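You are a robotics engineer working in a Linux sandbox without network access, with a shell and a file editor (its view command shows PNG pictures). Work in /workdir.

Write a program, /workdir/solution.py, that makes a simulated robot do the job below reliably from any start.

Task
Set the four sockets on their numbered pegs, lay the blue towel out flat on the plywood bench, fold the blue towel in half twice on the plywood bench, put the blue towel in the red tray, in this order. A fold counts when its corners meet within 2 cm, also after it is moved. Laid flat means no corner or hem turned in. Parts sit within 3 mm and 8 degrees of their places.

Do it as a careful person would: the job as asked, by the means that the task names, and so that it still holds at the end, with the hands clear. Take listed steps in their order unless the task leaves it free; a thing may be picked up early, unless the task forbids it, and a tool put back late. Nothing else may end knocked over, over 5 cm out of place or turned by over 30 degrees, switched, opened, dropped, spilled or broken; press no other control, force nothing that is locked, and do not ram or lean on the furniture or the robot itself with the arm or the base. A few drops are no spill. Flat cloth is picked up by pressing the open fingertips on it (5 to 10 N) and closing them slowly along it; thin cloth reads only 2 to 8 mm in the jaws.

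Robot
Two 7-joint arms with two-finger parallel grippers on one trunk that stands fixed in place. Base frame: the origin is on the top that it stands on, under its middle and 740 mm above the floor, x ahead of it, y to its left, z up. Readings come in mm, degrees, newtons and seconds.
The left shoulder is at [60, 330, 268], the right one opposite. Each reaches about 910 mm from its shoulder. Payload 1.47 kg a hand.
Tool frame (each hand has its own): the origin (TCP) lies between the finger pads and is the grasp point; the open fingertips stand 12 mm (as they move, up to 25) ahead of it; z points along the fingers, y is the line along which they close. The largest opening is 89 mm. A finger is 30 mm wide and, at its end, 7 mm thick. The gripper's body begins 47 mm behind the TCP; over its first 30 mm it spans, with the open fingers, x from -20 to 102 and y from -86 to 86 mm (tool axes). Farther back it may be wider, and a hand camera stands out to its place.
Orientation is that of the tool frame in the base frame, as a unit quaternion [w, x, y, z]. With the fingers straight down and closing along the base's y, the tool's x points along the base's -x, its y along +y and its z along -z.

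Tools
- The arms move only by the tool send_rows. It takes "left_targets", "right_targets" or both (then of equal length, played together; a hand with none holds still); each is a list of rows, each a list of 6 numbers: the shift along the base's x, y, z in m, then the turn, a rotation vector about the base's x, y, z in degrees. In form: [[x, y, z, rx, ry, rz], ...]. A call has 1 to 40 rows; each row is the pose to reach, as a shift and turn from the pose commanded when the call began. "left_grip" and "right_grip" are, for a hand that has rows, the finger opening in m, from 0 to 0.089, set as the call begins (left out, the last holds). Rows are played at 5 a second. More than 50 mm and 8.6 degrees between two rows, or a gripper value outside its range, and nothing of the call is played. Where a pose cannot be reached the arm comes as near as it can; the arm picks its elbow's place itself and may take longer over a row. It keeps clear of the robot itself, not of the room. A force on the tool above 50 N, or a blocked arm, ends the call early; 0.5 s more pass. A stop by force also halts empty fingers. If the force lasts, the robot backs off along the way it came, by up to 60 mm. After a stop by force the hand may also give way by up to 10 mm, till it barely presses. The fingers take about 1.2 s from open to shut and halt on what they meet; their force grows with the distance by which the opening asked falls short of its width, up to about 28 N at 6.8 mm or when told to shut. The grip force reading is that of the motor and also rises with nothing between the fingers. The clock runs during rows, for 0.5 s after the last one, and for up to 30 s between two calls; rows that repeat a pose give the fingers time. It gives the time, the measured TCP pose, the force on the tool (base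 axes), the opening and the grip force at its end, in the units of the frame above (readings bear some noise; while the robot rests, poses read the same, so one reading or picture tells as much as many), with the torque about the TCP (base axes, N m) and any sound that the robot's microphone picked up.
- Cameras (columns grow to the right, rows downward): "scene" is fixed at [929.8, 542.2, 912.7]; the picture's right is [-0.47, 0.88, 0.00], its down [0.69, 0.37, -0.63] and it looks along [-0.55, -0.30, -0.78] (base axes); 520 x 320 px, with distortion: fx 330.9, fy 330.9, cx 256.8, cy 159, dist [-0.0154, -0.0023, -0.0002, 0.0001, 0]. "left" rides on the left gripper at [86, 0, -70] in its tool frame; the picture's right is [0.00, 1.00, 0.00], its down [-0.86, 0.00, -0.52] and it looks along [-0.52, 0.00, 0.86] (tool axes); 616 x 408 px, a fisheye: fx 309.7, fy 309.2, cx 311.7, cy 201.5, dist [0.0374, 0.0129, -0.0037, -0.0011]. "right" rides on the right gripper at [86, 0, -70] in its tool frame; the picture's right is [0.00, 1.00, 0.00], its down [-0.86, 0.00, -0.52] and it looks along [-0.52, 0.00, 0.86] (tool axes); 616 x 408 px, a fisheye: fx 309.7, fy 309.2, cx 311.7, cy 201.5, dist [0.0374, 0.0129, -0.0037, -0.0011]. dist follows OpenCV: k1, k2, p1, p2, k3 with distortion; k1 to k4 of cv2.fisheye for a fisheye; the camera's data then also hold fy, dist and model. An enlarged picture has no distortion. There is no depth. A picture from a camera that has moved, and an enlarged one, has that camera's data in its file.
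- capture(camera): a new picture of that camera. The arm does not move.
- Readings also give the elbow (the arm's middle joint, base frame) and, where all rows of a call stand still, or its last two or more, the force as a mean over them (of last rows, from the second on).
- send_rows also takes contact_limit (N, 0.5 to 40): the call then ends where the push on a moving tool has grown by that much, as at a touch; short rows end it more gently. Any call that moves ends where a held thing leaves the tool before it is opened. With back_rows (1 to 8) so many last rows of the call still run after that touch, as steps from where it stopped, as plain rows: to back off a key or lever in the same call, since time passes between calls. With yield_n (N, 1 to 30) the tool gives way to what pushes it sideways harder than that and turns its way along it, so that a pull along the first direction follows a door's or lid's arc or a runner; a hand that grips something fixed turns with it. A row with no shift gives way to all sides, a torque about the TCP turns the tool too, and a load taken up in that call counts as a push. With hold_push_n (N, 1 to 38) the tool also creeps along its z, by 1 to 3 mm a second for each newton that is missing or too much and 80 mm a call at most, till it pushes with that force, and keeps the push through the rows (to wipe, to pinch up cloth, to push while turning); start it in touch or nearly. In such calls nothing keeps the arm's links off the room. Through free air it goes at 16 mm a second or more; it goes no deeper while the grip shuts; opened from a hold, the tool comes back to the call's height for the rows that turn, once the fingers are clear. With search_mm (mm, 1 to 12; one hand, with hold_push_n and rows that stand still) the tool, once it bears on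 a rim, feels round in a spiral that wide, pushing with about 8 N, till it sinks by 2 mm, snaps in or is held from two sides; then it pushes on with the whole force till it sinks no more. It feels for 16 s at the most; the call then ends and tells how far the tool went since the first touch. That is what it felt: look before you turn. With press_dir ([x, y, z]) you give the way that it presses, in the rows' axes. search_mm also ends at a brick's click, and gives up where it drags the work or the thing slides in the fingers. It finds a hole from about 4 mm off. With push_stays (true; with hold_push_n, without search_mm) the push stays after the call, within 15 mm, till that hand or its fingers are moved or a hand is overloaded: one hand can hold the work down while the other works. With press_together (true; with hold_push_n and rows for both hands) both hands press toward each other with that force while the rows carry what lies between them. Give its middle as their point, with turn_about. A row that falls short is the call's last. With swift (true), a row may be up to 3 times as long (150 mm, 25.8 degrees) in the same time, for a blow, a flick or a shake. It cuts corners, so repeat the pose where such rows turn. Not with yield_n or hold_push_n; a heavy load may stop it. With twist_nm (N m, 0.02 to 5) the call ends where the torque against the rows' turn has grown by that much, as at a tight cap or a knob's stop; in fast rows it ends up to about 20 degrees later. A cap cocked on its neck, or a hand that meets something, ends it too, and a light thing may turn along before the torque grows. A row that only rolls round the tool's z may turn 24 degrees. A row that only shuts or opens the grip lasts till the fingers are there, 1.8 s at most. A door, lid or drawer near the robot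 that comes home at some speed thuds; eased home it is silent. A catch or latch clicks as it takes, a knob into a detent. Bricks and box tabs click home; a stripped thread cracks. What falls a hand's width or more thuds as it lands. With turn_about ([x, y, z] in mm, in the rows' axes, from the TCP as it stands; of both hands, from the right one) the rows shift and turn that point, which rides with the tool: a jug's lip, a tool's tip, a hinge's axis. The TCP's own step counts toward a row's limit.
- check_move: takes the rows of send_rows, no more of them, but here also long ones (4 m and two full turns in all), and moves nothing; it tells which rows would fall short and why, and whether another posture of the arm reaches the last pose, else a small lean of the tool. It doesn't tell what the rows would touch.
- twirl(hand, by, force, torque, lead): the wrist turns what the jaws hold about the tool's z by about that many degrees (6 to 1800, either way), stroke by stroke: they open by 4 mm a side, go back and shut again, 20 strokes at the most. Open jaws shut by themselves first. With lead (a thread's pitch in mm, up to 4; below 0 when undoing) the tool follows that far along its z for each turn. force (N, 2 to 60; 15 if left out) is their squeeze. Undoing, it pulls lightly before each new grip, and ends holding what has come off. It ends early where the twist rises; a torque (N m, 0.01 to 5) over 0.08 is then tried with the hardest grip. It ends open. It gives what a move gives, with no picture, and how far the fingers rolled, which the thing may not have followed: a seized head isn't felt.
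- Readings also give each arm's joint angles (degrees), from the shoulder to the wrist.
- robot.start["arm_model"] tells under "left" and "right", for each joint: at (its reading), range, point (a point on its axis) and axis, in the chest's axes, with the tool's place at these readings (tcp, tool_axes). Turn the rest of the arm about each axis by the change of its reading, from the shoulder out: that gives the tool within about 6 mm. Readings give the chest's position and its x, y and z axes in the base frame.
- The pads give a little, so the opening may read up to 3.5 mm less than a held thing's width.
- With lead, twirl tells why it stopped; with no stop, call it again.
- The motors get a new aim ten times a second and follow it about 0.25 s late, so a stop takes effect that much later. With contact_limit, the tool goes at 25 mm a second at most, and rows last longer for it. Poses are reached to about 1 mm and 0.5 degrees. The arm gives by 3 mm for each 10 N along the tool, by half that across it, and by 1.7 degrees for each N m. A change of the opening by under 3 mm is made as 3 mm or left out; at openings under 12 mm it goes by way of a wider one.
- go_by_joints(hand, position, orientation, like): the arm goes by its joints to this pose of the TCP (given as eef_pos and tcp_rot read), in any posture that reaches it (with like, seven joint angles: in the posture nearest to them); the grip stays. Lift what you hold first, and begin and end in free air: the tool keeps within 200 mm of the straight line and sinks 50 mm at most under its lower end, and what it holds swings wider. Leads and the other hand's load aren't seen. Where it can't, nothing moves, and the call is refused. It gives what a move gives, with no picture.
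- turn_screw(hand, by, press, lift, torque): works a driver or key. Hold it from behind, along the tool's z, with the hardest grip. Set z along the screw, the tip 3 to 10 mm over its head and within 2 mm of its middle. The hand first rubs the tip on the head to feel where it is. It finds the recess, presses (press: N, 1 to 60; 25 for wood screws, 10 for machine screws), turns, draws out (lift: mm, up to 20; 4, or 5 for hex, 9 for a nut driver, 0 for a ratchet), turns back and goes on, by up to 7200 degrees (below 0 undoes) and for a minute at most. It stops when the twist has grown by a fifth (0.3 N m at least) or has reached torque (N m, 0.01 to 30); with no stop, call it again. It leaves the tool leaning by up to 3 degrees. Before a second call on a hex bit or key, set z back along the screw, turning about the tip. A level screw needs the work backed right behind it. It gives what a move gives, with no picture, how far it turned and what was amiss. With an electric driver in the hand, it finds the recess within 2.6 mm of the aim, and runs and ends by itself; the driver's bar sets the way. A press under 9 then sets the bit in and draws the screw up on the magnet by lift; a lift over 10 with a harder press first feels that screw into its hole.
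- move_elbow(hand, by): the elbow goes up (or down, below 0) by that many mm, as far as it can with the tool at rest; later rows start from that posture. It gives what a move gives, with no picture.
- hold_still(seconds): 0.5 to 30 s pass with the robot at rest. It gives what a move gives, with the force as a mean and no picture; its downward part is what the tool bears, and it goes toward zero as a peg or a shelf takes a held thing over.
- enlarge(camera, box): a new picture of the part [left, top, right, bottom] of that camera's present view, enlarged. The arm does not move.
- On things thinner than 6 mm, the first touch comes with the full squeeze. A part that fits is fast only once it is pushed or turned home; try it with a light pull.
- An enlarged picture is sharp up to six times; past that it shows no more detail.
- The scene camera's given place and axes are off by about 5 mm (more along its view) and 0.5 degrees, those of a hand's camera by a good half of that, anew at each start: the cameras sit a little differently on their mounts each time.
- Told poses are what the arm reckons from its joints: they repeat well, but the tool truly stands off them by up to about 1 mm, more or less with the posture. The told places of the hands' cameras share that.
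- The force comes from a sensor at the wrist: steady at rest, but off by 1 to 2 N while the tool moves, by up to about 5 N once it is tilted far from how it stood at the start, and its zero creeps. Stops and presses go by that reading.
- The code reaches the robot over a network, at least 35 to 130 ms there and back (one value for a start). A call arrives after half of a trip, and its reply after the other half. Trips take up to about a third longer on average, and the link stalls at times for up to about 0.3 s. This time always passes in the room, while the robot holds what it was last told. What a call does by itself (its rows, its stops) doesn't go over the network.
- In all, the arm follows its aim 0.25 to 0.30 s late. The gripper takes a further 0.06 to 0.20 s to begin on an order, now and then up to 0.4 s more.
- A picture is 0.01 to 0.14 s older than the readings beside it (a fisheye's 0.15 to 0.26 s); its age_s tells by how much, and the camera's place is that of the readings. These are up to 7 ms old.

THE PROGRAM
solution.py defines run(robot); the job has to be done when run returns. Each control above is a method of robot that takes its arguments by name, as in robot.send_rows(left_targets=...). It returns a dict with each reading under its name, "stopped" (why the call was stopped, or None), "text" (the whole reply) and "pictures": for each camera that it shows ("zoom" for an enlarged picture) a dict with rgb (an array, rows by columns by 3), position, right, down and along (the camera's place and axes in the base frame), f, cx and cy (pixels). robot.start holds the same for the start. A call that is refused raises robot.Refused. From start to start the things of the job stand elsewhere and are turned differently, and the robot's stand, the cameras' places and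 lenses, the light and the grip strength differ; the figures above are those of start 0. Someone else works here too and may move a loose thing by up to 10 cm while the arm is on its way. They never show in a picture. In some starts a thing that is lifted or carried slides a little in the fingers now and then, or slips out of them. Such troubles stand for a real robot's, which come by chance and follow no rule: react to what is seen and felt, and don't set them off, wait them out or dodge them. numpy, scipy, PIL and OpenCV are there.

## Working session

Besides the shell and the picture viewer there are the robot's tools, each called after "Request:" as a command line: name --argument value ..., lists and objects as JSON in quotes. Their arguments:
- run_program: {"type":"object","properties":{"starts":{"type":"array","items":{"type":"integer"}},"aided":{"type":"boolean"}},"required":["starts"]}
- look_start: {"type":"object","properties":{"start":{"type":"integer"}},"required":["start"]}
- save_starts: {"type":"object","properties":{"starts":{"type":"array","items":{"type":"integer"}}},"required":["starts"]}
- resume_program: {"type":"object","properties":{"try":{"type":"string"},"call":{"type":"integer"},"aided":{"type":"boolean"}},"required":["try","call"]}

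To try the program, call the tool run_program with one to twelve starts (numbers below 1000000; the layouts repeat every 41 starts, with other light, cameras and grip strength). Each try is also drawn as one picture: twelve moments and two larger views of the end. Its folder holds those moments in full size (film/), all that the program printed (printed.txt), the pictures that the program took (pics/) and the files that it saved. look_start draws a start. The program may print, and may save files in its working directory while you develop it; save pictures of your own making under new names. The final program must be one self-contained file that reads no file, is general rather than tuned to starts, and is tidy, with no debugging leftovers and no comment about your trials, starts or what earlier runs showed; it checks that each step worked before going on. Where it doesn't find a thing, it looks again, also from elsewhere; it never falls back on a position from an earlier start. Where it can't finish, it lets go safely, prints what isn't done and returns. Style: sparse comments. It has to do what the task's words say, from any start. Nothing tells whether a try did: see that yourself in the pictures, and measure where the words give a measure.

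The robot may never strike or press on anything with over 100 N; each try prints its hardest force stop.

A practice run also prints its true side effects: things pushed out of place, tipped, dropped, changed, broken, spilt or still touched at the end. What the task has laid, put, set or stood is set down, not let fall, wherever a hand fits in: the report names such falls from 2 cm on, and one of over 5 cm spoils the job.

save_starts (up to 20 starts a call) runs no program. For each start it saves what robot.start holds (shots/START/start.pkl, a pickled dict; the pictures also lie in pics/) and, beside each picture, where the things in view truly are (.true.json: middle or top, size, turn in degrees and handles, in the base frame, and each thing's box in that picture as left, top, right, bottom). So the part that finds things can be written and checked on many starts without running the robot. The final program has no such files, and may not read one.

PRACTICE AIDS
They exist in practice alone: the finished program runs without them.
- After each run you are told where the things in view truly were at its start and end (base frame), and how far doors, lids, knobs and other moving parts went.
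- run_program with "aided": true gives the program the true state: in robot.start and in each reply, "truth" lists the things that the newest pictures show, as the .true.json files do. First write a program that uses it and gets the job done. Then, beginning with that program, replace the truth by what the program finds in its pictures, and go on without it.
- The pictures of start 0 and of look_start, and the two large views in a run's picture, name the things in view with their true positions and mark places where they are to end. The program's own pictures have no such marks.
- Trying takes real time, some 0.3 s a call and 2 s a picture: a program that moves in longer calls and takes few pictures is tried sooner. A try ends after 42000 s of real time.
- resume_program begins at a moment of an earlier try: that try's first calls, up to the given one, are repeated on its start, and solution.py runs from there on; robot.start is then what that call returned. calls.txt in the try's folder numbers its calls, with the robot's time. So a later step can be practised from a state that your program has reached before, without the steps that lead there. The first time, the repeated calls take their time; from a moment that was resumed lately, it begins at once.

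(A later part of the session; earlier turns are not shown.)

```bash
cd /workdir && cat src/towel.py
```

```text
HOVER = 150.0
PINCH, SCOOP, BITE = 36.0, 55.0, 42.0


def on_tips(xy, z, yaw, lean=(0.0, 0.0)):
    """The pose that has the shut fingertips at this place."""
    p = pose(xy, z, yaw, lean)
    p[:3] += swing(p[4:]).apply(24 * UP)
    return p


def tips_of(p):
    return p[:3] - swing(p[4:]).apply(24 * UP)


def shifted(p, by):
    return p + np.r_[by, 0, 0, 0, 0]


class Spot:
    """A place to take hold, the heading along which the jaws close there, and that in which the cloth runs off.

    From a closer view, update tells where the place has got to."""

    def __init__(self, xy, closing, inward=0.0, update=None, opening=PINCH, corner=False):
        self.xy, self.closing, self.inward = xy, closing, inward
        self.update, self.opening, self.corner = update, opening, corner

    @classmethod
    def on_hem(cls, sheet, hem, along=42.0):
        xy = hem.spot(along)
        return cls(xy, heading(hem.along), heading(hem.tip.inward), lambda seen: xy + sheet.slide(seen, xy), corner=True)

    @classmethod
    def anywhere(cls, xy, closing, inward):
        def update(seen):
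            if seen.depth(xy) < 8:
                raise Trouble("the towel does not lie as expected")
            return xy

        return cls(xy, closing, inward, update)


class ClothHands:
    """Pinching, hanging and laying, with the choice of where."""

    def __init__(self, worker):
        self.worker, self.arms, self.eyes, self.bench = worker, worker.arms, worker.eyes, worker.bench
        self.holding = {}
        self.spoilt = []

    def map_room(self, tray):
        def inside(mask):
            return (ndimage.distance_transform_edt(mask) - ndimage.distance_transform_edt(~mask)) * bench.grid.step

        bench = self.bench
        xy = bench.grid.points()[..., :2]
        bench.relief = np.maximum(130.0 * ndimage.binary_dilation(bench.wall), 30.0 * (abs(tray.gap(xy) + 2) < 9))
        free = ~bench.wall & (tray.gap(xy) > 0) & (bench.rail.gap(xy) > 0) & (np.linalg.norm(xy, axis=2) > 55)
        for hand in HANDS:
            free &= np.linalg.norm(xy - self.arms.shoulder[hand][:2], axis=2) > 68
        self.room, self.clear = inside(free & bench.top), inside(free)
        cells = xy[::4, ::4][self.room[::4, ::4] > 10]
        self.cells = cells[self.awkward("left", cells) + self.awkward("right", cells) < 40]
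        self.centre = self.cells[np.argmin(self.cramped(self.cells, 250) / 20 + self.awkward_pair(
            self.cells + [0, 230], self.cells - [0, 230]))]

    def cramped(self, xy, margin):
        return (np.maximum(0, margin - self.bench.lookup(self.room, xy)) / 10) ** 2

    def hemmed_in(self, xy, margin):
        """As cramped, but beyond the bench's edge there is room."""
        return (np.maximum(0, margin - self.bench.lookup(self.clear, xy)) / 10) ** 2

    def awkward(self, hand, xy):
        """A quick guess at the strain of working at these places."""
        own, apart = (np.linalg.norm(xy - self.arms.shoulder[h][:2], axis=-1) for h in (hand, other(hand)))
        return ((np.maximum(0, 300 - own) / 45) ** 2 + (np.maximum(0, own - 540) / 55) ** 2
                + (np.maximum(0, 300 - apart) / 30) ** 2 + (np.maximum(0, 130 - xy[..., 0]) / 30) ** 2)

    def awkward_pair(self, a, b):
        sine = (a - b)[..., 1] / np.linalg.norm(a - b, axis=-1)
        return np.minimum(self.awkward("left", a) + self.awkward("right", b) + 2 * (1 - sine) ** 4,
                          self.awkward("left", b) + self.awkward("right", a) + 2 * (1 + sine) ** 4)

    def aloft(self, hand, xy, z, yaw):
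        """The fingertips at this place, as nearly down as the arm's length allows."""
        out = self.arms.outward(hand, xy)
        sense = 1 if self.arms.stretch(hand, on_tips(xy, z, yaw)) > 400 else -1
        for lean in range(0, 64, 3):
            p = on_tips(xy, max(z, 7 + lean / 4), yaw, sense * lean * out)
            if 190 < self.arms.stretch(hand, p) < 610:
                break
        return p

    def facing(self, hand, xy, inward):
        """The yaw at which the held cloth runs off in this direction, as far as the wrist allows."""
        middle = self.arms.azimuth(hand, xy)
        return middle + np.clip(wrap(inward - self.holding[hand].inward - middle), -115, 115)

    def toil(self, hand, p, opening=PINCH):
        """The strain of a pose; without bound where the hand would touch something other than the bench."""
        points = p[:3] + tool_rot(p).apply(hand_points(opening))
        height = self.bench.height(points[:, :2], margin=6, cloth=0)
        return math.inf if ((height > 0) & (points[:, 2] < height + 5)).any() else self.arms.strain(hand, p)

    def pinches(self, hand, spot):
        """Cost and pose of each way for this hand to take hold there."""
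        options = []
        for turn, pitch in itertools.product((90, -90), (0,) if spot.opening == SCOOP else (0, -12, -24, 12, 24)):
            yaw = self.arms.easy_yaw(hand, spot.xy, spot.closing + turn)
            p = on_tips(spot.xy + np.sign(pitch) * 8 * toward(yaw), abs(pitch) / 4, yaw, pitch * toward(yaw))
            cost = self.toil(hand, p, spot.opening) + abs(pitch) / 15 + 5 * sum(dist(p, old) < 14 for old in self.spoilt)
            if cost < math.inf:
                options.append((cost, p))
        return sorted(options, key=lambda o: o[0])

    def singles(self, hands, spot, cost=0.0):
        return [(cost + more, {hand: (p, spot)}) for hand in hands for more, p in self.pinches(hand, spot)]

    def pairings(self, first, second):
        for a, b in (HANDS, HANDS[::-1]):
            crossing = 2 * (1 - self.worker.side(a) * unit(first.xy - second.xy)[1]) ** 4
            for (cost, p), (more, q) in itertools.product(self.pinches(a, first), self.pinches(b, second)):
                yield cost + more + crossing + (max(0, 45 - hand_gap(p, q)) / 8) ** 2, {a: (p, first), b: (q, second)}

    def hover(self, p):
        return raised(p, HOVER - p[2])

    def approach(self, grips):
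        """Brings the hands, one after the other, over their pinches if the way down is open."""
        arms = self.arms
        for order in itertools.permutations(grips):
            ways = {hand: [arms.aim[hand]] for hand in grips}
            for hand in order:
                for p in arms.way(hand, self.hover(grips[hand][0]), TRAVEL):
                    for h in grips:
                        ways[h].append(p if h == hand else ways[h][-1])
            if arms.possible({h: ways[h] + [grips[h][0]] for h in grips}):
                for hand in order:
                    p, spot = grips[hand]
                    arms.move(hand, *arms.way(hand, self.hover(p), TRAVEL), grip=spot.opening)
                return True
        return False

    def reach(self, options):
        """Approaches the cheapest option that works; each is a cost and, hand by hand, a pose and its spot."""
        options = sorted(options, key=lambda o: o[0])[:8]
        for afresh in (False, True):
            for hand in HANDS:
                if hand not in self.holding and (afresh or self.arms.astray(hand)):
                    self.worker.park(hand)
            for _, grips in options:
                for hand in HANDS:
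                    if hand not in grips and hand not in self.holding:
                        self.worker.park(hand)
                if self.approach(grips):
                    return grips
        raise Trouble("the towel is out of reach")

    def glance(self, hand):
        return Sheet(self.bench, [self.eyes.look(hand)], self.arms.aim[hand], half=300, step=1.0)

    def peek(self, hand, xy, closing):
        """The towel round this place and its plainly seen corners."""
        self.reach(option for turn in (0, 45, 90, 135) for option in self.singles([hand], Spot(xy, closing + turn), turn / 90))
        sheet = self.glance(hand)
        return sheet, [t for t in sheet.tips if all(dist(t.xy, xy) > 10 for xy in sheet.hidden)]

    def take(self, options):
        grips = self.reach(options)
        for hand, (p, spot) in grips.items():
            self.spoilt.append(p)
            p = shifted(p, spot.update(self.glance(hand)) - spot.xy)
            self.arms.move(hand, self.hover(p))
            self.holding[hand] = copy.copy(spot)
            self.holding[hand].inward -= p[3]
            (self.scoop if spot.opening == SCOOP else self.pinch)(hand, p, spot)
            if self.arms.width(hand) < 0.7:
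                raise Trouble("the pinch is empty")
            self.spoilt.pop()
        return grips

    def touch(self, hand, p):
        self.arms.move(hand, raised(p, 16))
        halt = self.arms.attempt({hand: [raised(p, -5)]}, contact_limit=4)
        if not halt or "reach" in halt:
            raise Trouble("the fingers met nothing")

    def pinch(self, hand, p, spot):
        self.touch(hand, p)
        self.arms.grip(hand, 0, rows=2, hold_push_n=7, press_dir=[0, 0, -1])
        if self.arms.width(hand) < 0.7:
            self.arms.move(hand, raised(p, 16), grip=spot.opening + 8)
            self.touch(hand, p)
            self.arms.grip(hand, 0, rows=2, hold_push_n=10, press_dir=[0, 0, -1])

    def scoop(self, hand, p, spot):
        """The inner finger pins the layers, the outer one sweeps their edges up against it."""
        arms, inward = self.arms, toward(spot.inward)
        self.touch(hand, p + np.r_[0, 0, 0, 0, 3 * inward])
        p = raised(arms.aim[hand], -2)
        arms.move(hand, p)
        for opening in (46, 38, 29, 21, 12, 0):
            step = shifted(p, (SCOOP - max(opening, 6)) / 2 * inward)
            arms.send({hand: [raised(step, fingertip(opening) - fingertip(SCOOP))]}, {hand: opening})

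    def line(self):
        """Middle, heading and length of the line from the right fingertips to the left."""
        a, b = (tips_of(self.arms.aim[hand])[:2] for hand in HANDS)
        return (a + b) / 2, 90 + wrap(heading(a - b) - 90), dist(a, b)

    def abreast(self, stations, turns):
        """Way points of both hands; a station is a line's middle, heading, length and height."""
        return {hand: [self.aloft(hand, middle + self.worker.side(hand) * span / 2 * toward(angle), z, angle + turns[hand])
                       for middle, angle, span, z in stations] for hand in HANDS}

    def turns(self):
        return {hand: self.arms.aim[hand][3] - self.line()[1] for hand in HANDS}

    def hoist(self, z, longest, untwist=False):
        """Lifts what both hands hold and pulls it taut. Gives the span."""
        arms, turns = self.arms, self.turns()
        middle, angle, span = self.line()
        if untwist:
            turns = {h: self.facing(h, arms.aim[h], angle + 90 + 90 * self.worker.side(h)) - angle for h in HANDS}
        for share in (0, 0.3, 0.6, 1):
            stations = [(middle + share * u ** 2 * (self.centre - middle), angle, span - 6, u * z) for u in (1 / 3, 2 / 3, 1)]
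            taut = self.abreast([(stations[-1][0], angle, longest, z)], turns)
            ways = self.abreast(stations, turns)
            if arms.possible({hand: ways[hand] + taut[hand] for hand in HANDS}):
                break
        else:
            raise Trouble("the towel cannot be lifted there")
        arms.follow(ways, speed=130)

        def tension():
            return (arms.force("right") - arms.force("left"))[:2] @ toward(angle) / 2

        slack = tension()
        for _ in range(4):
            if not arms.attempt(taut, contact_limit=2.2) or tension() > slack + 1.3:
                break
        self.check_hold()
        return self.line()[2]

    def check_hold(self):
        if min(self.arms.width(hand) for hand in self.holding) < 0.5:
            raise Trouble("the towel slipped")

    def descent(self, hang, drag):
        """How far short of its end and how high the held edge goes while a hanging sheet is laid."""
        taut = [(hang * u ** 2 + drag * (0.6 * u ** 3 + 0.4 * u), hang * u) for u in (0.85, 0.65, 0.45, 0.25)]
        return [(hang + drag + 45, hang + 22), *taut, (0, 7)]

    def lay_places(self, shape, span, drag, sides, onward):
        """Where to lay a hanging sheet: cost, middle and heading of the held line, direction of travel."""
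        rim = np.concatenate([np.linspace(a, b, 6) for a, b in zip(shape, np.roll(shape, 1, 0))])
        places = []
        for angle, side in itertools.product(range(0, 181, 10), sides):
            e = toward(angle)
            n = side * across(e)

            def place(s, t):
                return self.cells + s * e - t * n

            cost = np.max([self.cramped(place(s, t), 40) + self.hemmed_in(place(s, t + drag), 10) / 3 for s, t in rim], 0)
            cost += self.awkward("left", place(span / 2, 0)) + self.awkward("right", place(-span / 2, 0))
            cost += 2 * (1 - e[1]) ** 4 + onward(place)
            for _ in range(2):
                best = int(np.argmin(cost))
                places.append((cost[best], self.cells[best], angle, n))
                cost = cost + 99 * (np.linalg.norm(self.cells - self.cells[best], axis=1) < 35)
        return sorted(places, key=lambda p: p[0])

    def lay(self, shape, drag, sides, onward):
        """Draws what hangs between the hands down on the bench; shape is its outline along and behind the held line."""
        arms, turns = self.arms, self.turns()
        middle, angle_now, span = self.line()
        hang = max(t for _, t in shape)
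        options = []
        for cost, end, angle, n in self.lay_places(shape, span, drag, sides, onward)[:20]:
            down = [(end - back * n, angle, span - 3, z) for back, z in self.descent(hang, drag)]
            over = [(middle + s * (down[0][0] - middle), angle_now + s * (angle - angle_now), *down[0][2:])
                    for s in (0.25, 0.5, 0.75, 1)]
            over, down = self.abreast(over, turns), self.abreast(down, turns)
            cost += sum(max(self.toil(hand, p) for p in down[hand]) for hand in HANDS)
            options.append((cost + abs(angle - angle_now) / 60, (end, angle, n), over, down))
        for cost, place, over, down in sorted(options, key=lambda o: o[0]):
            if cost < math.inf and arms.possible({hand: over[hand] + down[hand] for hand in HANDS}):
                arms.follow(over, speed=140)
                arms.wait(0.5)
                self.check_hold()
                arms.follow(down, speed=110)
                return place
        raise Trouble("there is no room for the towel")

    def release(self, hands):
        hands = list(hands)
        for hand in hands:
            del self.holding[hand]
        self.arms.grip(hands, 30)
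        self.arms.attempt({hand: [raised(self.arms.aim[hand], 100)] for hand in hands})

    def smooth_out(self, hand, way):
        """Lets go of a scooped edge, strokes it out and presses it down."""
        arms = self.arms
        del self.holding[hand]
        arms.grip(hand, 28)
        arms.move(hand, raised(shifted(arms.aim[hand], (BITE + 2) * way), -1), speed=50)
        arms.attempt({hand: [raised(arms.aim[hand], -14)]}, contact_limit=6)
        arms.move(hand, raised(arms.aim[hand], 80), speed=100)

    def pat(self, hand, xy, closing):
        """Presses the cloth down with shut fingertips."""
        (p, _), = self.reach(self.singles([hand], Spot(xy, closing, opening=0))).values()
        self.arms.move(hand, raised(p, 16))
        self.arms.attempt({hand: [raised(p, -5)]}, contact_limit=8)
        self.arms.move(hand, self.hover(p))

    def trail(self, hand):
        """Hangs the towel from one hand, draws its lowest corner along the bench and takes that with the other."""
        arms, free, side = self.arms, other(hand), self.worker.side(hand)
        self.worker.park(free)
        options, now = [], tips_of(arms.aim[hand])
        for angle in range(15 * side, 180 * side, 15 * side):
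            d = toward(angle)
            cost = sum(self.cramped(self.cells + t * d, room) for t, room in ((-130, 40), (-50, 100), (60, 100), (170, 40)))
            cost += self.awkward(free, self.cells) + self.awkward(hand, self.cells + 310 * d) / 3 + 3 * (1 - abs(d[1])) ** 2
            cost += (np.maximum(0, np.linalg.norm(self.cells - 170 * d - arms.shoulder[hand][:2], axis=1) - 480) / 50) ** 2
            cost += self.hemmed_in(self.cells + 280 * d, 0) / 20
            tail = self.cells[np.argmin(cost)]
            yaw = self.facing(hand, tail + 70 * d, angle + 180)
            way = [self.aloft(hand, now, max(now[2], 200), arms.aim[hand][3])]
            way += [self.aloft(hand, tail + t * d, z, yaw) for t, z in ((-170, 535), (-110, 470), (40, 350), (310, 200))]
            options.append((cost.min() + max(self.toil(hand, p) for p in way[1:]) / 3, tail, d, way))
        for cost, tail, d, way in sorted(options, key=lambda o: o[0])[:8]:
            if cost < math.inf and arms.possible({hand: way}):
                break
        else:
            raise Trouble("there is no room for the towel")
        arms.move(hand, *way[:2], speed=200)
        arms.wait(1)
        arms.move(hand, *way[2:], speed=130)
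        self.check_hold()
        sheet, tips = self.peek(free, tail - 10 * d, heading(d))
        if not tips:
            raise Trouble("the towel's end is not in sight")
        tip = min(tips, key=lambda t: t.xy @ d)
        options = self.singles([free], Spot.anywhere(tip.xy + 50 * tip.inward, heading(tip.inward) + 90, heading(d)), 25)
        for hem in sheet.hems([tip]):
            options += [(cost + max(0, 110 - hem.free) / 15 + (grips[free][0][3] / 100) ** 2, grips)
                        for cost, grips in self.singles([free], Spot.on_hem(sheet, hem))]
        self.take(options)

    def put_down(self, hand):
        """Lowers this hand's hold to the bench where it is, and opens."""
        p = self.arms.aim[hand]
        floor = self.bench.height(p[:2] + Grid((0, 0), 60, 15).points()[..., :2], cloth=0).max()
        if tips_of(p)[2] > floor + 35:
            self.arms.attempt({hand: [self.aloft(hand, tips_of(p), floor + 30, p[3])]}, speed=150)
        self.release([hand])

    def let_go(self):
        """Puts down whatever is still held, in the open."""
        arms = self.arms
        aloft = [hand for hand in self.holding if arms.width(hand) > 0.4 and arms.pos(hand)[2] > 90]
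        for hand in [hand for hand in self.holding if hand not in aloft[:1]]:
            self.release([hand])
        for hand in aloft[:1]:
            self.worker.park(other(hand))
            yaw = arms.easy_yaw(hand, self.centre, arms.aim[hand][3], 90)
            way = [self.aloft(hand, self.centre, z, yaw) for z in (max(tips_of(arms.aim[hand])[2], 300), 150)]
            if arms.possible({hand: way}):
                arms.attempt({hand: way}, speed=150)
            self.put_down(hand)
        for hand in HANDS:
            arms.withdraw(hand, HOVER)
```

```bash
cd /workdir && cat src/folder.py src/cloth.py
```

```text
SIZES_FOLDED = ((LONG, SHORT), (SHORT, LONG / 2), (LONG / 2, SHORT / 2))
EXTRA = 16


class TowelFolder:
    def __init__(self, worker):
        self.worker, self.arms, self.eyes, self.bench = worker, worker.arms, worker.eyes, worker.bench
        self.hands = ClothHands(worker)
        self.creases = []
        self.held_line = None
        self.failures = 0

    def do_all(self):
        self.begin()
        for _ in range(24):
            try:
                if self.advance(self.look()):
                    return
                self.failures = 0
            except Trouble:
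                self.failures += 1
                self.hands.let_go()
        raise Trouble("the towel is not " + ("laid out and folded", "folded twice", "in the tray")[len(self.creases)])

    def advance(self, sheet):
        """Checks how the towel lies and takes the next step; a spoilt fold is undone. Tells whether all is done."""
        while self.creases and sheet.misfit(*SIZES_FOLDED[len(self.creases)]) > 16:
            self.creases.pop()
        if len(self.creases) == 2:
            if self.tray.gap(sheet.line).max() < 0:
                return True
            self.stow(sheet)
        elif self.creases:
            self.fold_over(sheet)
        elif sheet.flat():
            self.fold_up(sheet)
        else:
            hem = self.best_hem(sheet) if self.failures < 2 else None
            self.spread(sheet, hem) if hem else self.gather(sheet)
        return False

    def begin(self):
        bench, pictures = self.bench, self.worker.survey(VIEWS)
        bench.draw(pictures)
        if not bench.tray.any():
            raise Trouble("the tray was not found")
        self.tray = Tray(pictures, bench.grid.xy(np.argwhere(bench.tray).mean(0)[::-1]))
        self.hands.map_room(self.tray)
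        cells = np.argwhere(bench.cloth)[:, ::-1]
        self.near = bench.grid.xy(cells.mean(0)) if len(cells) else self.hands.centre
        self.axis = toward(90)

    def overhead(self, xy, z):
        arms, options = self.arms, []
        for hand, yaw, pitch in itertools.product(HANDS, range(-180, 180, 15), (16, 30, 44)):
            back = 63 + (pitch - 16) * (z + 70) / 55
            p = pitched(xy - back * toward(yaw), z, arms.easy_yaw(hand, xy, yaw), pitch)
            cost = arms.strain(hand, p) + 6 * (toward(yaw) @ self.axis) ** 2 + dist(arms.aim[hand][:2], xy) / 400
            if cost < math.inf:
                options.append((cost + (pitch - 16) / 3, hand, p))
        for afresh in (False, True):
            for _, hand, p in sorted(options, key=lambda o: o[0])[:10]:
                self.worker.park(other(hand))
                if afresh or arms.astray(hand):
                    self.worker.park(hand)
                way = [arms.here(hand, z=max(arms.aim[hand][2], TRAVEL)), p]
                if arms.possible({hand: way}):
                    arms.move(hand, *way, grip=OPEN)
                    return self.eyes.look(hand)
        raise Trouble("there is no view of the towel")

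    def look(self):
        pictures, xy = [], self.near
        for _ in range(4):
            pictures.append(self.overhead(xy, 400 - 70 * len(self.creases)))
            sheet = Sheet(self.bench, pictures, self.near)
            self.near, self.axis = sheet.middle, sheet.axis
            if not len(sheet.hidden):
                break
            xy = (sheet.middle + sheet.hidden[len(sheet.hidden) // 2]) / 2
        return sheet

    def lay(self, shape, drag, sides, onward):
        end, angle, n = self.hands.lay(shape, drag, sides, onward)
        self.near, self.axis = end - np.mean([t for _, t in shape]) * n, toward(angle)
        self.held_line = end
        return n

    def first_holds(self, sheet):
        """Well inside the outline, since a pinch at a tucked edge would crease it for good."""
        hands, reach = self.hands, np.linalg.norm(sheet.line - sheet.middle, axis=1).max()
        places = [(tip.xy + 70 * tip.inward, heading(tip.inward), (reach - dist(tip.xy, sheet.middle)) / 8) for tip in sheet.tips]
        places += [(xy, heading(sheet.axis), 12) for xy in sheet.middle + np.outer([-50, 0, 50], sheet.axis)]
        for (xy, inward, cost), turn in itertools.product(places, (90, 45, -45, 0)):
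            if self.bench.lookup(self.bench.top, xy + Grid((0, 0), 25, 25).points()[..., :2]).all():
                cost += max(0, 35 - sheet.depth(xy)) / 2 + abs(90 - abs(turn)) / 45
                yield from hands.singles(HANDS, Spot.anywhere(xy, inward + turn, inward), cost)

    def gather(self, sheet):
        """From a heap by way of two opposite corners to a long hem."""
        hands = self.hands
        self.held_line = None
        hand, = hands.take(self.first_holds(sheet))
        for _ in range(5):
            hands.trail(hand)
            if all(spot.corner for spot in hands.holding.values()) and hands.hoist(290, 510, untwist=True) > 395:
                break
            hands.put_down(hand)
            hand = other(hand)
        else:
            raise Trouble("no two corners were found")

        def onward(place):
            return np.minimum(*(hands.awkward_pair(place(s * 215, 0), place(-s * 75, 205)) for s in (1, -1)))

        half = hands.line()[2] / 2
        n = self.lay([(half + 25, -15), (120, 250), (-120, 250), (-half - 25, -15)], 50, (1, -1), onward)
        self.take_peak(n)

    def take_peak(self, n):
        """The towel lies doubled along the held diagonal. One hand goes on to the far end of the other's long hem."""
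        hands, (middle, angle, _) = self.hands, self.hands.line()
        peaks = {hand: middle + 85 * self.worker.side(hand) * toward(angle) - 215 * n for hand in HANDS}
        hand = min(HANDS, key=lambda h: hands.awkward(h, peaks[h]))
        kept = tips_of(self.arms.aim[other(hand)])[:2]
        hands.release([hand])
        sheet, tips = hands.peek(hand, peaks[hand], heading(kept - peaks[hand]))
        hems = [hem for hem in sheet.hems(tips) if 345 < dist(hem.tip.xy, kept) < 460 and hem.along @ unit(kept - hem.tip.xy) > 0.85]
        hem = min(hems, key=lambda hem: hem.tip.xy @ n, default=None)
        if hem is None or (middle - hem.tip.xy) @ n < 120:
            self.held_line = None
            hands.release([other(hand)])
            return
        hands.take(hands.singles([hand], Spot.on_hem(sheet, hem)))
        self.lay_open(hem)

    def best_hem(self, sheet):
        """A long hem with a sound corner, best not the one that was held last."""
        def cost(hem):
            again = self.held_line is not None and abs((self.held_line - hem.tip.xy) @ hem.inside) < 70
            return (hem.tip.flaw / 4 + max(0, 430 - hem.free) / 40 + 4 * again
                    + self.hands.awkward_pair(hem.place(45, 16), hem.place(390, 16)) / 4)

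        hems = [hem for hem in sheet.hems(sheet.tips) if 330 < hem.free < 475]
        return min(hems, key=cost, default=None) if sheet.area > 0.53 * LONG * SHORT else None

    def spread(self, sheet, hem):
        """Lays the towel out from near the two ends of a long hem."""
        spots = Spot.on_hem(sheet, hem), Spot.on_hem(sheet, hem, min(LONG - 42, hem.free - 22))
        self.hands.take(self.hands.pairings(*spots))
        self.lay_open(hem)

    def lay_open(self, hem):
        """The held hem leads, so that it is not turned over."""
        hands = self.hands
        side = -np.sign(across(toward(hands.line()[1])) @ hem.inside)
        hands.hoist(310, 440)

        def onward(place):
            return hands.awkward_pair(place(0, 5), place(0, 265)) + hands.awkward_pair(place(180, 265), place(-180, 265)) / 4

        self.lay([(225, -16), (225, 278), (-225, 278), (-225, -16)], 70, [side], onward)
        hands.release(HANDS)

    def side_spot(self, sheet, ends, inward, inset, closing, opening=PINCH, share=0.5):
        """Inside the side between these corners."""
        def update(seen):
            a, b = (seen.tip_near(xy, 16).xy for xy in tips)
            return seen.nearest(a + share * (b - a)) + inset * inward

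        tips = [sheet.tip_near(xy, 30).xy for xy in ends]
        return Spot(update(sheet), heading(inward) + closing, heading(inward), update, opening)

    def fold_up(self, sheet):
        """Lifts the towel by the line across its length and lays the two halves down together."""
        hands, sides = self.hands, sheet.corners().reshape(2, 2, 2)
        d = unit((sides[1] - sides[0]).mean(0))
        hands.take(hands.pairings(self.side_spot(sheet, sides[0], d, 18, 90), self.side_spot(sheet, sides[1], -d, 18, 90)))
        hang, half = LONG / 2 - 12, SHORT / 2
        hands.hoist(hang + 30, SHORT - 20)

        def onward(place):
            fold = np.minimum(*(hands.awkward(h, place(115, 115)) + hands.awkward(h, place(-115, 115)) for h in HANDS))
            return fold + np.minimum(*(hands.awkward(self.tray_hand(), place(s * 73, 190)) for s in (1, -1)))

        self.creases.append(self.lay([(half, -10), (half, hang), (-half, hang), (-half, -10)], 40, (1, -1), onward))
        hands.release(HANDS)

    def fold_over(self, sheet):
        """Carries the middle of one side over to the opposite one."""
        arms, hands, corners = self.arms, self.hands, sheet.corners()
        if (corners[0] - corners[3]) @ self.creases[0] > 0:
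            corners = corners[::-1]
        options = []
        for ends, far in itertools.permutations((corners[[0, 3]], corners[[1, 2]])):
            n = unit((far - ends).mean(0))
            spot = self.side_spot(sheet, ends, n, BITE - SCOOP / 2, 0, SCOOP, 0.45)
            later = hands.awkward(self.tray_hand(), far[0] - 73 * n + 30 * self.creases[0])
            options += [(cost + later + hands.toil(hand, shifted(p, 270 * n)), {hand: (p, spot)})
                        for hand in HANDS for cost, p in hands.pinches(hand, spot)]
        (hand, (p, spot)), = hands.take(options).items()
        n, start = toward(spot.inward), tips_of(arms.aim[hand])[:2]
        span = (sheet.nearest(spot.xy + SHORT * n) - sheet.nearest(spot.xy)) @ n - 2 * BITE + EXTRA
        arc = (0.08, 35), (0.26, 72), (0.5, 85), (0.74, 70), (0.92, 35), (1, 9)
        arms.move(hand, *(on_tips(start + u * span * n, z, p[3]) for u, z in arc), speed=110)
        hands.smooth_out(hand, n)
        self.creases.append(-n)
        self.near, self.axis = sheet.middle + SHORT / 4 * n, self.creases[0]

    def find_tray(self):
        tray = Tray([self.overhead(self.tray.middle, 380)], self.tray.middle)
        if tray.sure and max(dist(tray.middle, self.tray.middle), 2 * abs(wrap(tray.yaw - self.tray.yaw, 180))) > 10:
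            self.tray = tray
            self.hands.map_room(tray)

    def tray_hand(self):
        return min(HANDS, key=lambda hand: self.hands.awkward(hand, self.tray.middle))

    def stow(self, sheet):
        """Takes the packet by one end and draws it down into the tray."""
        self.find_tray()
        arms, hands, hand = self.arms, self.hands, self.tray_hand()
        corners = sheet.corners()
        ends = corners[np.argsort(STOW_END * corners @ self.creases[0])[:2]]
        inward = unit(corners.mean(0) - ends.mean(0))
        spot, hang = self.side_spot(sheet, ends, inward, BITE - SCOOP / 2, 0, SCOOP), LONG / 2 - BITE + 8

        def ways(p):
            """Cost, direction and way points of laying it along the tray, the held end leading."""
            options = []
            for n in (toward(self.tray.yaw), -toward(self.tray.yaw)):
                yaw = arms.easy_yaw(hand, self.tray.middle, p[3] + heading(n) - heading(-inward))
                down = [hands.aloft(hand, self.tray.middle + (60 - back) * n, z + 6, yaw) for back, z in hands.descent(hang, 40)]
                options.append((max(hands.toil(hand, q, 30) for q in down + [shifted(down[-1], 44 * n)]), n, down))
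            return sorted(options, key=lambda o: o[0])

        hands.take((cost + ways(p)[0][0], {hand: (p, spot)}) for cost, p in hands.pinches(hand, spot))
        p = arms.aim[hand]
        for cost, n, down in ways(p):
            over = [raised(shifted(p, 30 * inward), 100), raised(shifted(p, 120 * inward), hang + 65), raised(down[0], 40)]
            if cost < math.inf and arms.possible({hand: over + down}):
                arms.move(hand, *over, speed=130)
                arms.wait(1)
                hands.check_hold()
                arms.move(hand, *down, speed=100)
                hands.smooth_out(hand, n)
                self.near, self.axis, self.creases[0] = self.tray.middle, n, -STOW_END * n
                return
        raise Trouble("the tray is out of reach")


STOW_END = 1
LONG, SHORT = 450.0, 292.0
TRAY = np.array([310.0, 240.0])


class Tip:
    """A corner of an outline, from the stretch of outline round it."""

    def __init__(self, line, index):
        self.xy = line[index]
        self.ways = [line.take(index + sense * np.arange(240), 0, mode="wrap") for sense in (1, -1)]
        arms = [way[4:31] for way in self.ways]
        self.sides = [unit(arm[-8:].mean(0) - arm[:8].mean(0)) for arm in arms]
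        self.inward = unit(self.sides[0] + self.sides[1])
        self.angle = (heading(self.sides[1]) - heading(self.sides[0])) % 360
        self.flaw = abs(self.angle - 90) / 4 + max(
            np.abs((arm - self.xy) @ across(side)).max() for arm, side in zip(arms, self.sides))


class Hem:
    """One side of a square corner, as far as it is seen to run straight."""

    def __init__(self, tip, side):
        self.tip, self.way = tip, tip.ways[side]
        k = 25
        while k < 228 and unit(self.way[k + 10] - self.way[k]) @ unit(self.way[k] - tip.xy) > 0.87:
            k += 1
        self.along, self.free = unit(self.way[k] - tip.xy), dist(self.way[k + 3], tip.xy)
        self.inside = across(self.along) * (1 - 2 * side)

    def place(self, along, inside):
        return self.tip.xy + along * self.along + inside * self.inside

    def spot(self, along):
        """Just inside the hem, this far from the corner."""
        return self.way[np.argmin(abs((self.way[:int(self.free / 2) + 8] - self.tip.xy) @ self.along - along))] + 16 * self.inside


class Sheet:
    """The towel's outline as seen from above, counter-clockwise in steps of 2 mm."""

    def __init__(self, bench, pictures, near, z=2.0, half=480, step=2.0):
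        grid = Grid(near, half, step)
        points = grid.points(z)
        blue, best = np.zeros(grid.shape, np.float32), np.zeros(grid.shape)
        for picture in pictures:
            cloth = clothy(picture)
            clear = (cloth | woody(picture) | dyed(picture, 0)).astype(np.uint8)
            clear = cv2.morphologyEx(clear, cv2.MORPH_CLOSE, np.ones((7, 7)))
            clear[:235 if picture.model == "fisheye" else None] = 1
            weight = (picture.sample(points, clear.astype(np.float32)) > 0.99) / np.linalg.norm(points - picture.pos, axis=2)
            blue = np.where(weight > best, picture.sample(points, cloth.astype(np.float32)), blue)
            best = np.maximum(best, weight)
        mask = (blue > 0.5) & ~bench.lookup(bench.wall, points)
        mask = cv2.morphologyEx(mask.astype(np.uint8), cv2.MORPH_CLOSE, np.ones((3, 3)))
        contours = cv2.findContours(mask, cv2.RETR_EXTERNAL, cv2.CHAIN_APPROX_NONE)[0]
        contours = [c for c in contours if cv2.contourArea(c) * step ** 2 > 1200 and bench.lookup(bench.top, grid.xy(c)).any()]
        if not contours:
            raise Trouble("the towel is not in sight")
        contour = max(contours, key=cv2.contourArea)[::-1, 0]
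        hidden = cv2.dilate((best == 0).astype(np.uint8), np.ones((5, 5)), borderValue=1)[contour[:, 1], contour[:, 0]]
        self.hidden = grid.xy(contour[hidden > 0])
        line = ndimage.gaussian_filter1d(grid.xy(contour), 1.0, axis=0, mode="wrap")
        line = np.r_[line, line[:1]]
        run = np.r_[0, np.cumsum(np.linalg.norm(np.diff(line, axis=0), axis=1))]
        self.line = np.column_stack([np.interp(np.arange(0, run[-1], 2), run, v) for v in line.T])
        self.polygon = self.line.astype(np.float32)
        self.area = cv2.contourArea(self.polygon)
        box = cv2.boxPoints(cv2.minAreaRect(self.polygon)).astype(float)
        self.box = box if dist(box[0], box[1]) > dist(box[1], box[2]) else np.roll(box, 1, 0)
        self.middle, self.axis = box.mean(0), unit(self.box[1] - self.box[0])

        a, b = (np.roll(self.line, k, 0) - self.line for k in (-14, 14))
        angles = (np.arctan2(b[:, 1], b[:, 0]) - np.arctan2(a[:, 1], a[:, 0])) % (2 * math.pi)
        sharp = (angles == ndimage.minimum_filter1d(angles, 21, mode="wrap")) & (angles < 2.45)
        self.tips = [Tip(self.line, i) for i in np.flatnonzero(sharp)]

    def depth(self, xy):
        """How far inside the outline a point lies."""
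        return cv2.pointPolygonTest(self.polygon, (float(xy[0]), float(xy[1])), True)

    def nearest(self, xy):
        return self.line[np.argmin(np.linalg.norm(self.line - xy, axis=1))]

    def tip_near(self, xy, within):
        tip = min(self.tips, key=lambda t: dist(t.xy, xy), default=None)
        if tip is None or dist(tip.xy, xy) > within:
            raise Trouble("the towel does not lie as expected")
        return tip

    def slide(self, seen, xy):
        """By how much the outline round xy lies elsewhere in a later view."""
        points, tree = self.line[np.linalg.norm(self.line - xy, axis=1) < 70], spatial.cKDTree(seen.line)
        shift = np.zeros(2)
        for _ in range(40):
            gaps, nearest = tree.query(points + shift)
            shift += np.average(seen.line[nearest] - points - shift, 0, 1 / (8 + gaps))
        if np.median(gaps) > 4 or np.linalg.norm(shift) > 30:
            raise Trouble("the towel does not lie as expected")
        return shift

    def hems(self, tips):
        hems = [Hem(tip, side) for tip in tips if tip.flaw < 10 for side in (0, 1)]
        return [hem for hem in hems if hem.free > 60]

    def corners(self):
        """The points of the outline that reach farthest into the corners of its box."""
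        ways = [unit(unit(c - self.box[i - 1]) + unit(c - self.box[i - 3])) for i, c in enumerate(self.box)]
        return np.array([self.line[np.argmax(self.line @ way)] for way in ways])

    def misfit(self, length, width):
        """By how much the outline departs from a rectangle of this size."""
        corners = self.corners()
        ideal = (np.array([-1, 1, 1, -1]) * length + 1j * np.array([-1, -1, 1, 1]) * width) / 2
        seen = (corners - corners.mean(0)) @ [1, 1j]
        turn = (seen * ideal.conj()).sum()
        turn /= abs(turn)
        local = (self.line - corners.mean(0)) @ [1, 1j] / turn
        rim = np.maximum(abs(local.real) - length / 2, abs(local.imag) - width / 2)
        return float(max(np.abs(seen - ideal * turn).max(), np.abs(rim).max()))

    def flat(self):
        """Whether it has the towel's full size, with no corner cut off."""
        return self.misfit(LONG, SHORT) < 12 and self.area > 0.955 * LONG * SHORT


class Tray:
    """The rectangle that best parts red from plywood."""

    def __init__(self, pictures, near):
        grid = Grid(near, 360, 3)
        red = sum(p.sample(grid.points(24), dyed(p, 0).astype(np.float32) - woody(p)) for p in pictures)
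        offsets = Grid((0, 0), 225, 3).points()[..., :2]
        best = -math.inf
        for yaw in range(0, 180, 2):
            self.middle, self.yaw = np.zeros(2), yaw
            gap = self.gap(offsets)
            score = cv2.filter2D(red, -1, -np.sign(gap) * np.where(abs(gap) < 20, 1, 0.2 * (gap < 0)))
            if score.max() > best:
                best, found = score.max(), (grid.xy(np.unravel_index(score.argmax(), score.shape)[::-1]), yaw)
        self.middle, self.yaw = found
        self.sure = best > 1500

    def gap(self, xy):
        """How far outside the rim these points lie."""
        e = toward(self.yaw)
        return (abs((xy - self.middle) @ np.array([e, across(e)]).T) - TRAY / 2).max(-1)
```

```bash
cd /workdir && cat src/dbg.py src/dbg2.py exp/e30.py exp/full.py; cat sum.py looks.py tmp/pk.py tmp/cz.py lg.sh; ls exp | tail -40; ls runs | tail -40
```

```text
import pickle, time
np.set_printoptions(suppress=True, precision=1, linewidth=250)
_n = [0]
_log = open("log.txt", "a")
def log(*a):
    print(*a, file=_log, flush=True)
def keep(name, obj):
    _n[0] += 1
    if isinstance(obj, Picture):
        obj = obj.data
    pickle.dump(obj, open(f"{_n[0]:03d}_{name}.pkl", "wb"))
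def truth(A, word):
    return [t for t in A.now.get("truth", []) if word in t["name"]]
def brief(A, hand, tag=""):
    log(tag, hand[0], "t", A.now["t"], A.pos(hand), A.aim[hand][3:].round(), "F", A.force(hand), "w", A.width(hand), A.now[hand+"_grip_force"], "q", A.joints(hand).round().astype(int), "ez", A.now[hand+"_elbow"][2])
def towel_truth(A, tag=""):
    for t in truth(A, "towel"):
        log(tag, "towel", np.array(t["own_corners"]).astype(int).tolist(), t["lies_open"], t["top_z"])
def snap(A, centre=(380, 120, 50), half=330, name="s"):
    if not hasattr(A, "scene0"):
        A.scene0 = Picture(A.robot.start["pictures"]["scene"]) if "scene" in A.robot.start.get("pictures", {}) else Picture(A.robot.capture(camera="scene")["pictures"]["scene"])
    p = A.scene0
    uv = p.project(np.array(centre, float)); r = half * p.f[0] / dist(centre, p.pos)
    z = A.note(A.robot.enlarge(camera="scene", box=[int(k) for k in (max(0, uv[0]-r), max(0, uv[1]-r), min(p.w, uv[0]+r), min(p.h, uv[1]+r))]))
    towel_truth(A, name)
    return z
def corners(A):
    return np.array(truth(A, "towel")[0]["own_corners"])
def bench_xy(A, u, v):
    b = [t for t in A.robot.start["truth"] if "bench" in t["name"]][0]
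    e = toward(b["yaw"])
    return np.array(b["top"][:2]) + u*e + v*across(e)
_take = Eyes.take
def _keep_take(self, hand, box=None):
    P = _take(self, hand, box); A = self.arms
    keep(hand + ("_zoom" if box else ""), dict(P.data, truth=A.now.get("truth"), tcp=A.pos(hand), aim=A.aim[hand].copy(), hand=hand, width=A.width(hand), t=A.now["t"], error=self.error.get(hand), wood=self.wood.get(hand)))
    return P
Eyes.take = _keep_take
def _fmt(v):
    if isinstance(v, Socket): return f"S{v.k}({v.foot.round(1)} tilt {v.tilt:.1f} yaw {v.yaw():.1f})"
    if isinstance(v, Rail): return f"Rail({v.middle.round(1)} {v.yaw:.1f} {v.lift:.1f})"
    if isinstance(v, (Picture,)): return "P"
    if isinstance(v, np.ndarray): return str(v.round(1)) if v.size < 13 else "arr"
    if isinstance(v, (list, tuple)): return "(" + ", ".join(_fmt(x) for x in v[:8]) + ")"
    if isinstance(v, dict): return "{" + ", ".join(f"{k}: {_fmt(x)}" for k, x in v.items()) + "}"
    if isinstance(v, float): return f"{v:.2f}"
    return str(v)[:110] if isinstance(v, (str, int, bool, np.generic, type(None))) else type(v).__name__
_A = []
def trace(cls, *names, args=True):
    for name in names:
        def wrap_(f, name=name):
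            def g(*a, **k):
                t0 = time.process_time()
                r = f(*a, **k)
                log(f"[{_A[0].now['t'] if _A else 0} #{_n[0]} cpu{time.process_time()-t0:.1f}] {name}", _fmt(a[1:]) if args else "", "->", _fmt(r))
                return r
            return g
        f = cls.__dict__[name]
        setattr(cls, name, staticmethod(wrap_(f.__func__)) if isinstance(f, staticmethod) else wrap_(f))
_init = Arms.__init__
def _init2(self, robot):
    _A.append(self); _init(self, robot)
    self.robot = _Spy(robot)
_why = [""]
class _Spy:
    def __init__(self, robot): self._r = robot
    def __getattr__(self, k): return getattr(self._r, k)
    def check_move(self, **k):
        r = self._r.check_move(**k); t = r["text"]; _why[0] = t[t.find("(") + 1:][:70].replace("\n", " "); return r
Arms.__init__ = _init2
_send = Arms.send
def _send2(self, tracks, grips=None, **o):
    r = _send(self, tracks, grips, **o)
    if r or o or grips:
        for h in tracks: brief(self, h, f"   {'HALT ' + r[:150] if r else ''} {grips or ''} {o or ''}")
    for h in tracks:
        if self.now[h + "_elbow"][2] < 330: log("LOW ELBOW", h, self.now[h + "_elbow"], self.joints(h))
    return r
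Arms.send = _send2
_possible = Arms.possible
def _possible2(self, ways):
    r = _possible(self, ways)
    if not r: log("   impossible", {h: _fmt(w[-1]) for h, w in ways.items()}, _why[0])
    return r
Arms.possible = _possible2
trace(SocketSetter, "choose", "held", "look_from", "locate")
trace(Socket, "find"); trace(Rail, "refined", args=False)
def gaps(A, tag=""):
    if not truth(A, "towel"): return
    C = corners(A); log(tag, "T", C.astype(int).tolist(), truth(A, "towel")[0]["lies_open"], truth(A, "towel")[0]["top_z"], "01,23,03,12,02,13:", [round(dist(C[i], C[j])) for i, j in ((0, 1), (2, 3), (0, 3), (1, 2), (0, 2), (1, 3))])
_f0 = _fmt
def _fmt(v):
    if isinstance(v, Tip): return f"Tip({v.xy.round()} a{v.angle:.0f} f{v.flaw:.0f})"
    if isinstance(v, Sheet): return f"Sheet(area {v.area / 1314:.1f} box {dist(*v.box[:2]):.0f}x{dist(*v.box[1:3]):.0f} hid {len(v.hidden)} {' '.join(_fmt(t)[3:] for t in v.tips)})"
    if isinstance(v, Hem): return f"Hem({v.tip.xy.round()} {heading(v.along):.0f} free {v.free:.0f})"
    if isinstance(v, Tray): return f"Tray({v.middle.round()} {v.yaw} {v.sure})"
    return _f0(v)
_look = TowelFolder.look
def _look2(self):
    s = _look(self); log(f"[{self.arms.now['t']} #{_n[0]}] LOOK", _fmt(s), "misfit", [round(s.misfit(*d)) for d in ((450, 292), (292, 225), (225, 146))]); gaps(self.arms); return s
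TowelFolder.look = _look2
_tray = Tray.__init__
def _tray2(self, *a):
    _tray(self, *a); log("TRAY", _fmt(self), [(t["top"], t["yaw"]) for t in truth(_A[0], "tray") if "top" in t])
Tray.__init__ = _tray2
SNAP = [True]
def _snapper(cls, name, z=80):
    f = cls.__dict__[name]
    def g(self, *a, **k):
        r = f(self, *a, **k)
        if SNAP[0]: snap(self.arms, (*self.centre, z), 380)
        return r
    setattr(cls, name, g)
trace(ClothHands, "lay", "take", "hoist", "peek", args=False); trace(Arms, "unwind")
_pk = ClothHands.peek
def _pk2(self, *a):
    r = _pk(self, *a); gaps(self.arms, "   PEEK"); return r
ClothHands.peek = _pk2
def start_towel(robot):
    W = Worker(robot); B = W.bench; F = TowelFolder(W)
    for h in HANDS: W.arms.withdraw(h, 120)
    sv = W.survey
    def survey(views):
        P = sv(views)
        if B.rail is None:
            b = [t for t in W.arms.now["truth"] if "bench" in t["name"]][0]; e = toward(b["yaw"])
            B.rail = Rail(np.array(b["top"][:2]) - 402 * e - 140 * across(e), b["yaw"] + 90)
            B.sockets = {k: Socket(k, at(B.rail.peg(k), 12)) for k in range(4)}
        return P
    W.survey = survey
    F.begin()
    return F
trace(TowelFolder, "best_hem", args=False); trace(Sheet, "hems", args=False)
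def raw(A, hand, half=45, point=None):
    rot = A.rot(hand); q = rot.inv().apply((tips_of(A.aim[hand]) if point is None else point) - A.pos(hand)) - CAMERA_AT
    c = CAMERA_AXES @ q; r = math.hypot(*c[:2]); uv = c[:2] / r * math.atan2(r, c[2]) * 312 + [310, 202]; k = min(200, max(52, half * 310 / np.linalg.norm(q)))
    uv = np.clip(uv, k, [616 - k, 408 - k])
    if A.moving: A.wait(0.5)
    A.note(A.robot.enlarge(camera=hand, box=[int(v) for v in (uv[0] - k, uv[1] - k, uv[0] + k, uv[1] + k)]))
def quick(robot):
    W = Worker(robot); H = ClothHands(W); return W.arms, H
def _step(cls, *names):
    for name in names:
        def w(f, name=name):
            def g(self, *a, **k):
                log(f"[{self.arms.now['t']} #{_n[0]}] STEP {name}")
                try:
                    return f(self, *a, **k)
                except Trouble as e:
                    log(f"[{self.arms.now['t']} #{_n[0]}] TROUBLE in {name}: {e}"); raise
            return g
        setattr(cls, name, w(cls.__dict__[name]))
_step(TowelFolder, "gather", "take_peak", "spread", "fold_up", "fold_over", "stow"); _step(ClothHands, "pat", "trail")
def _watch(cls, *names):
    for name in names:
        def w(f, name=name):
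            def g(self, *a, **k):
                try:
                    return f(self, *a, **k)
                except Trouble as e:
                    log(f"[{self.arms.now['t']} #{_n[0]}] TROUBLE in {name}: {e}"); raise
            return g
        setattr(cls, name, w(cls.__dict__[name]))
_watch(TowelFolder, "look"); _watch(SocketSetter, "step")
_look3 = TowelFolder.look
def _look4(self):
    if self.arms.now["t"] > TMAX: raise SystemError("late")
    return _look3(self)
TowelFolder.look = _look4
TMAX = 620
def run(robot):
    W = Worker(robot)
    try:
        SocketSetter(W).set_all()
        log(f"[{W.arms.now['t']} #{_n[0]}] STEP sockets done")
        TowelFolder(W).do_all()
        log("STEP DONE")
    except (Trouble, SystemError) as e:
        log("TROUBLE end", e); print("TROUBLE", e)
    log("END", W.arms.now["t"])
import sys,re,glob
# sum.py run-prefix : one line per run of the steps and looks
for d in sorted(sum((glob.glob(f'runs/{a}*') for a in sys.argv[1:]),[])):
    out=[]; L=open(d+'/log.txt').read().split('\n')
    for i,l in enumerate(L):
        m=re.search(r'#(\d+)\] LOOK Sheet\(area ([\d.]+).*misfit \[(\d+), (\d+), (\d+)\]',l)
        if m:
            g=re.search(r'\]\] ([\d.]+) ([\d.]+) 01.*\[(.*)\]',L[i+1]); mis=min(map(int,m.groups()[2:]))
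            gs=[int(x) for x in g.group(3).split(',')] if g else []
            out.append(f"#{m.group(1)}:{float(m.group(2)):.0f}%"+(f"/m{mis}" if mis<30 else "")+(f"/g{[x for x in gs if x<70]}".replace(' ','') if mis<22 and any(x<70 for x in gs) else ""))
        elif 'STEP' in l:
            s=l.split('STEP ')[1]
            if not out or out[-1]!=s: out.append(s if 'sockets' not in s else 'S@'+l[1:].split('.')[0])
        elif 'TROUBLE' in l: out.append('!'+l.split('TROUBLE')[1].split(':',1)[-1].strip().replace('the towel','T')[:48]+'!')
        elif l.startswith('END'): out.append(l)
    print(d[5:], ' '.join(out)); print()
import sys,re,os
from lib import *
# looks.py run... : top-down rectified views at every LOOK
ims=[];lab=[]
for d in sys.argv[2:]:
    d,_,sel=d.partition(':'); d=d if d.startswith('runs') else 'runs/'+d.replace('_','_start')
    for n in (sel.split(',') if sel else re.findall(r'#(\d+)\] LOOK',open(d+'/log.txt').read())):
        P=dev(glob.glob(f'{d}/{int(n):03d}_*.pkl')[0]); t=[t for t in P.data['truth'] or [] if 'towel' in t['name']]
        m=np.argwhere(clothy(P)[:240]&(P.light[:240,:,2]>70))[:,::-1]
        c=np.mean(t[0]['own_corners'],0)[:2] if t else P.on_plane(np.median(m,0),0)[:2]
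        H=float(os.environ.get('H',310)); G=Grid(c,H,H/248); im=bgr(P.sample(G.points(2),P.rgb))
        for k,q in enumerate(t[0]['own_corners'] if t else []):
            u=G.cells(q).round().astype(int); cv2.circle(im,tuple(u.tolist()),3,(0,255,255),1)
        im=np.ascontiguousarray(im[::-1])
        for k,q in enumerate(t[0]['own_corners'] if t else []):
            u=G.cells(q).round().astype(int); cv2.putText(im,str(k),(int(u[0])+6,int(im.shape[0]-u[1])),0,0.6,(0,255,255),1)
        ims.append(im); lab.append(d.split('_start')[1]+' #'+n)
cols=int(sys.argv[1]); mont(ims,'tmp/m.png',cols,min(400,1600//cols),lab)
import sys,re,os; sys.path.insert(0,'/workdir')
from lib import *
# pk.py cols run[:n,n] ... : peeks, top-down, with true corners
ims=[];lab=[]; H=float(os.environ.get('H',200)); N=int(os.environ.get('N',99))
for spec in sys.argv[2:]:
    d,_,sel=spec.partition(':'); d='runs/'+d.replace('_','_start')
    for n in (sel.split(',') if sel else re.findall(r'#(\d+) cpu[\d.]+\] peek',open(d+'/log.txt').read())[:N]):
        P=dev(glob.glob(f'{d}/{int(n):03d}_*.pkl')[0]); t=[t for t in P.data['truth'] or [] if 'towel' in t['name']]
        G=Grid(P.data['tcp'][:2],H,H/160); im=bgr(P.sample(G.points(2),P.rgb))
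        im=np.ascontiguousarray(im[::-1])
        for k,q in enumerate(t[0]['own_corners'] if t else []):
            u=G.cells(q).round().astype(int); u=(int(u[0]),int(im.shape[0]-u[1])); cv2.circle(im,u,3,(0,255,255),1); cv2.putText(im,f"{k} z{q[2]:.0f}",(u[0]+6,u[1]),0,0.5,(0,255,255),1)
        ims.append(im); lab.append(d.split('_start')[1]+' #'+n)
cols=int(sys.argv[1]); mont(ims,'tmp/m.png',cols,1600//cols,lab)
import sys,re,os; sys.path.insert(0,'/workdir')
from lib import *
# cz.py cols run:n:corners ... : close-ups of corners in overhead looks
ims=[];lab=[]; H=float(os.environ.get('H',70))
for spec in sys.argv[2:]:
    d,n,ks=spec.split(':'); d='runs/'+d.replace('_','_start')
    P=dev(glob.glob(f'{d}/{int(n):03d}_*.pkl')[0]); t=[t for t in P.data['truth'] or [] if 'towel' in t['name']]
    for k in ks:
        q=t[0]['own_corners'][int(k)]; G=Grid(q[:2],H,H/100); im=np.ascontiguousarray(bgr(P.sample(G.points(2),P.rgb))[::-1]); im=cv2.convertScaleAbs(im,alpha=1.5)
        cv2.circle(im,(100,100),2,(0,255,255),1); ims.append(im); lab.append(f"{d.split('_start')[1]} #{n} c{k} z{q[2]:.0f}")
cols=int(sys.argv[1]); mont(ims,'tmp/m.png',cols,1600//cols,lab)
#!/bin/bash
# compact log of the newest (or given) run
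cd /workdir; d=${1:-$(ls -d runs/* | tail -1)}
grep -v "^s towel" $d/log.txt | sed -E 's/HALT stopped in row [0-9]+ \((left|right) hand\): the force on the tool changed.*\{.contact_limit.: [0-9.]+\}/TOUCH/; s/ q \[.*//; s/, .press_dir.: \[0, 0, -1\]//; s/01,23,03,12,02,13://; s/ +/ /g' | grep -E "${G:-.}" | uniq | cut -c1-${W:-170} | tail -${TAIL:-40}
e10.py
e11.py
e12.py
e13.py
e14.py
e15.py
e16.py
e17.py
e18.py
e2.py
e20.py
e21.py
e22.py
e23.py
e24.py
e25.py
e26.py
e27.py
e3.py
e30.py
e31.py
e32.py
e33.py
e34.py
e35.py
e36.py
e37.py
e38.py
e39.py
e4.py
e40.py
e5.py
e6.py
e7.py
e8.py
e9.py
full.py
prim.py
048_start17
049_start17
050_start17
051_start0
051_start1
051_start12
051_start13
051_start17
051_start2
051_start21
051_start26
051_start3
051_start38
051_start6
051_start7
052_start0
053_start0
054_start0
055_start0
056_start0
057_start0
058_start0
059_start0
060_start0
061_start0
062_start0
063_start0
064_start0
065_start0
065_start1
065_start12
065_start13
065_start17
065_start2
065_start21
065_start26
065_start3
065_start38
065_start6
065_start7
```

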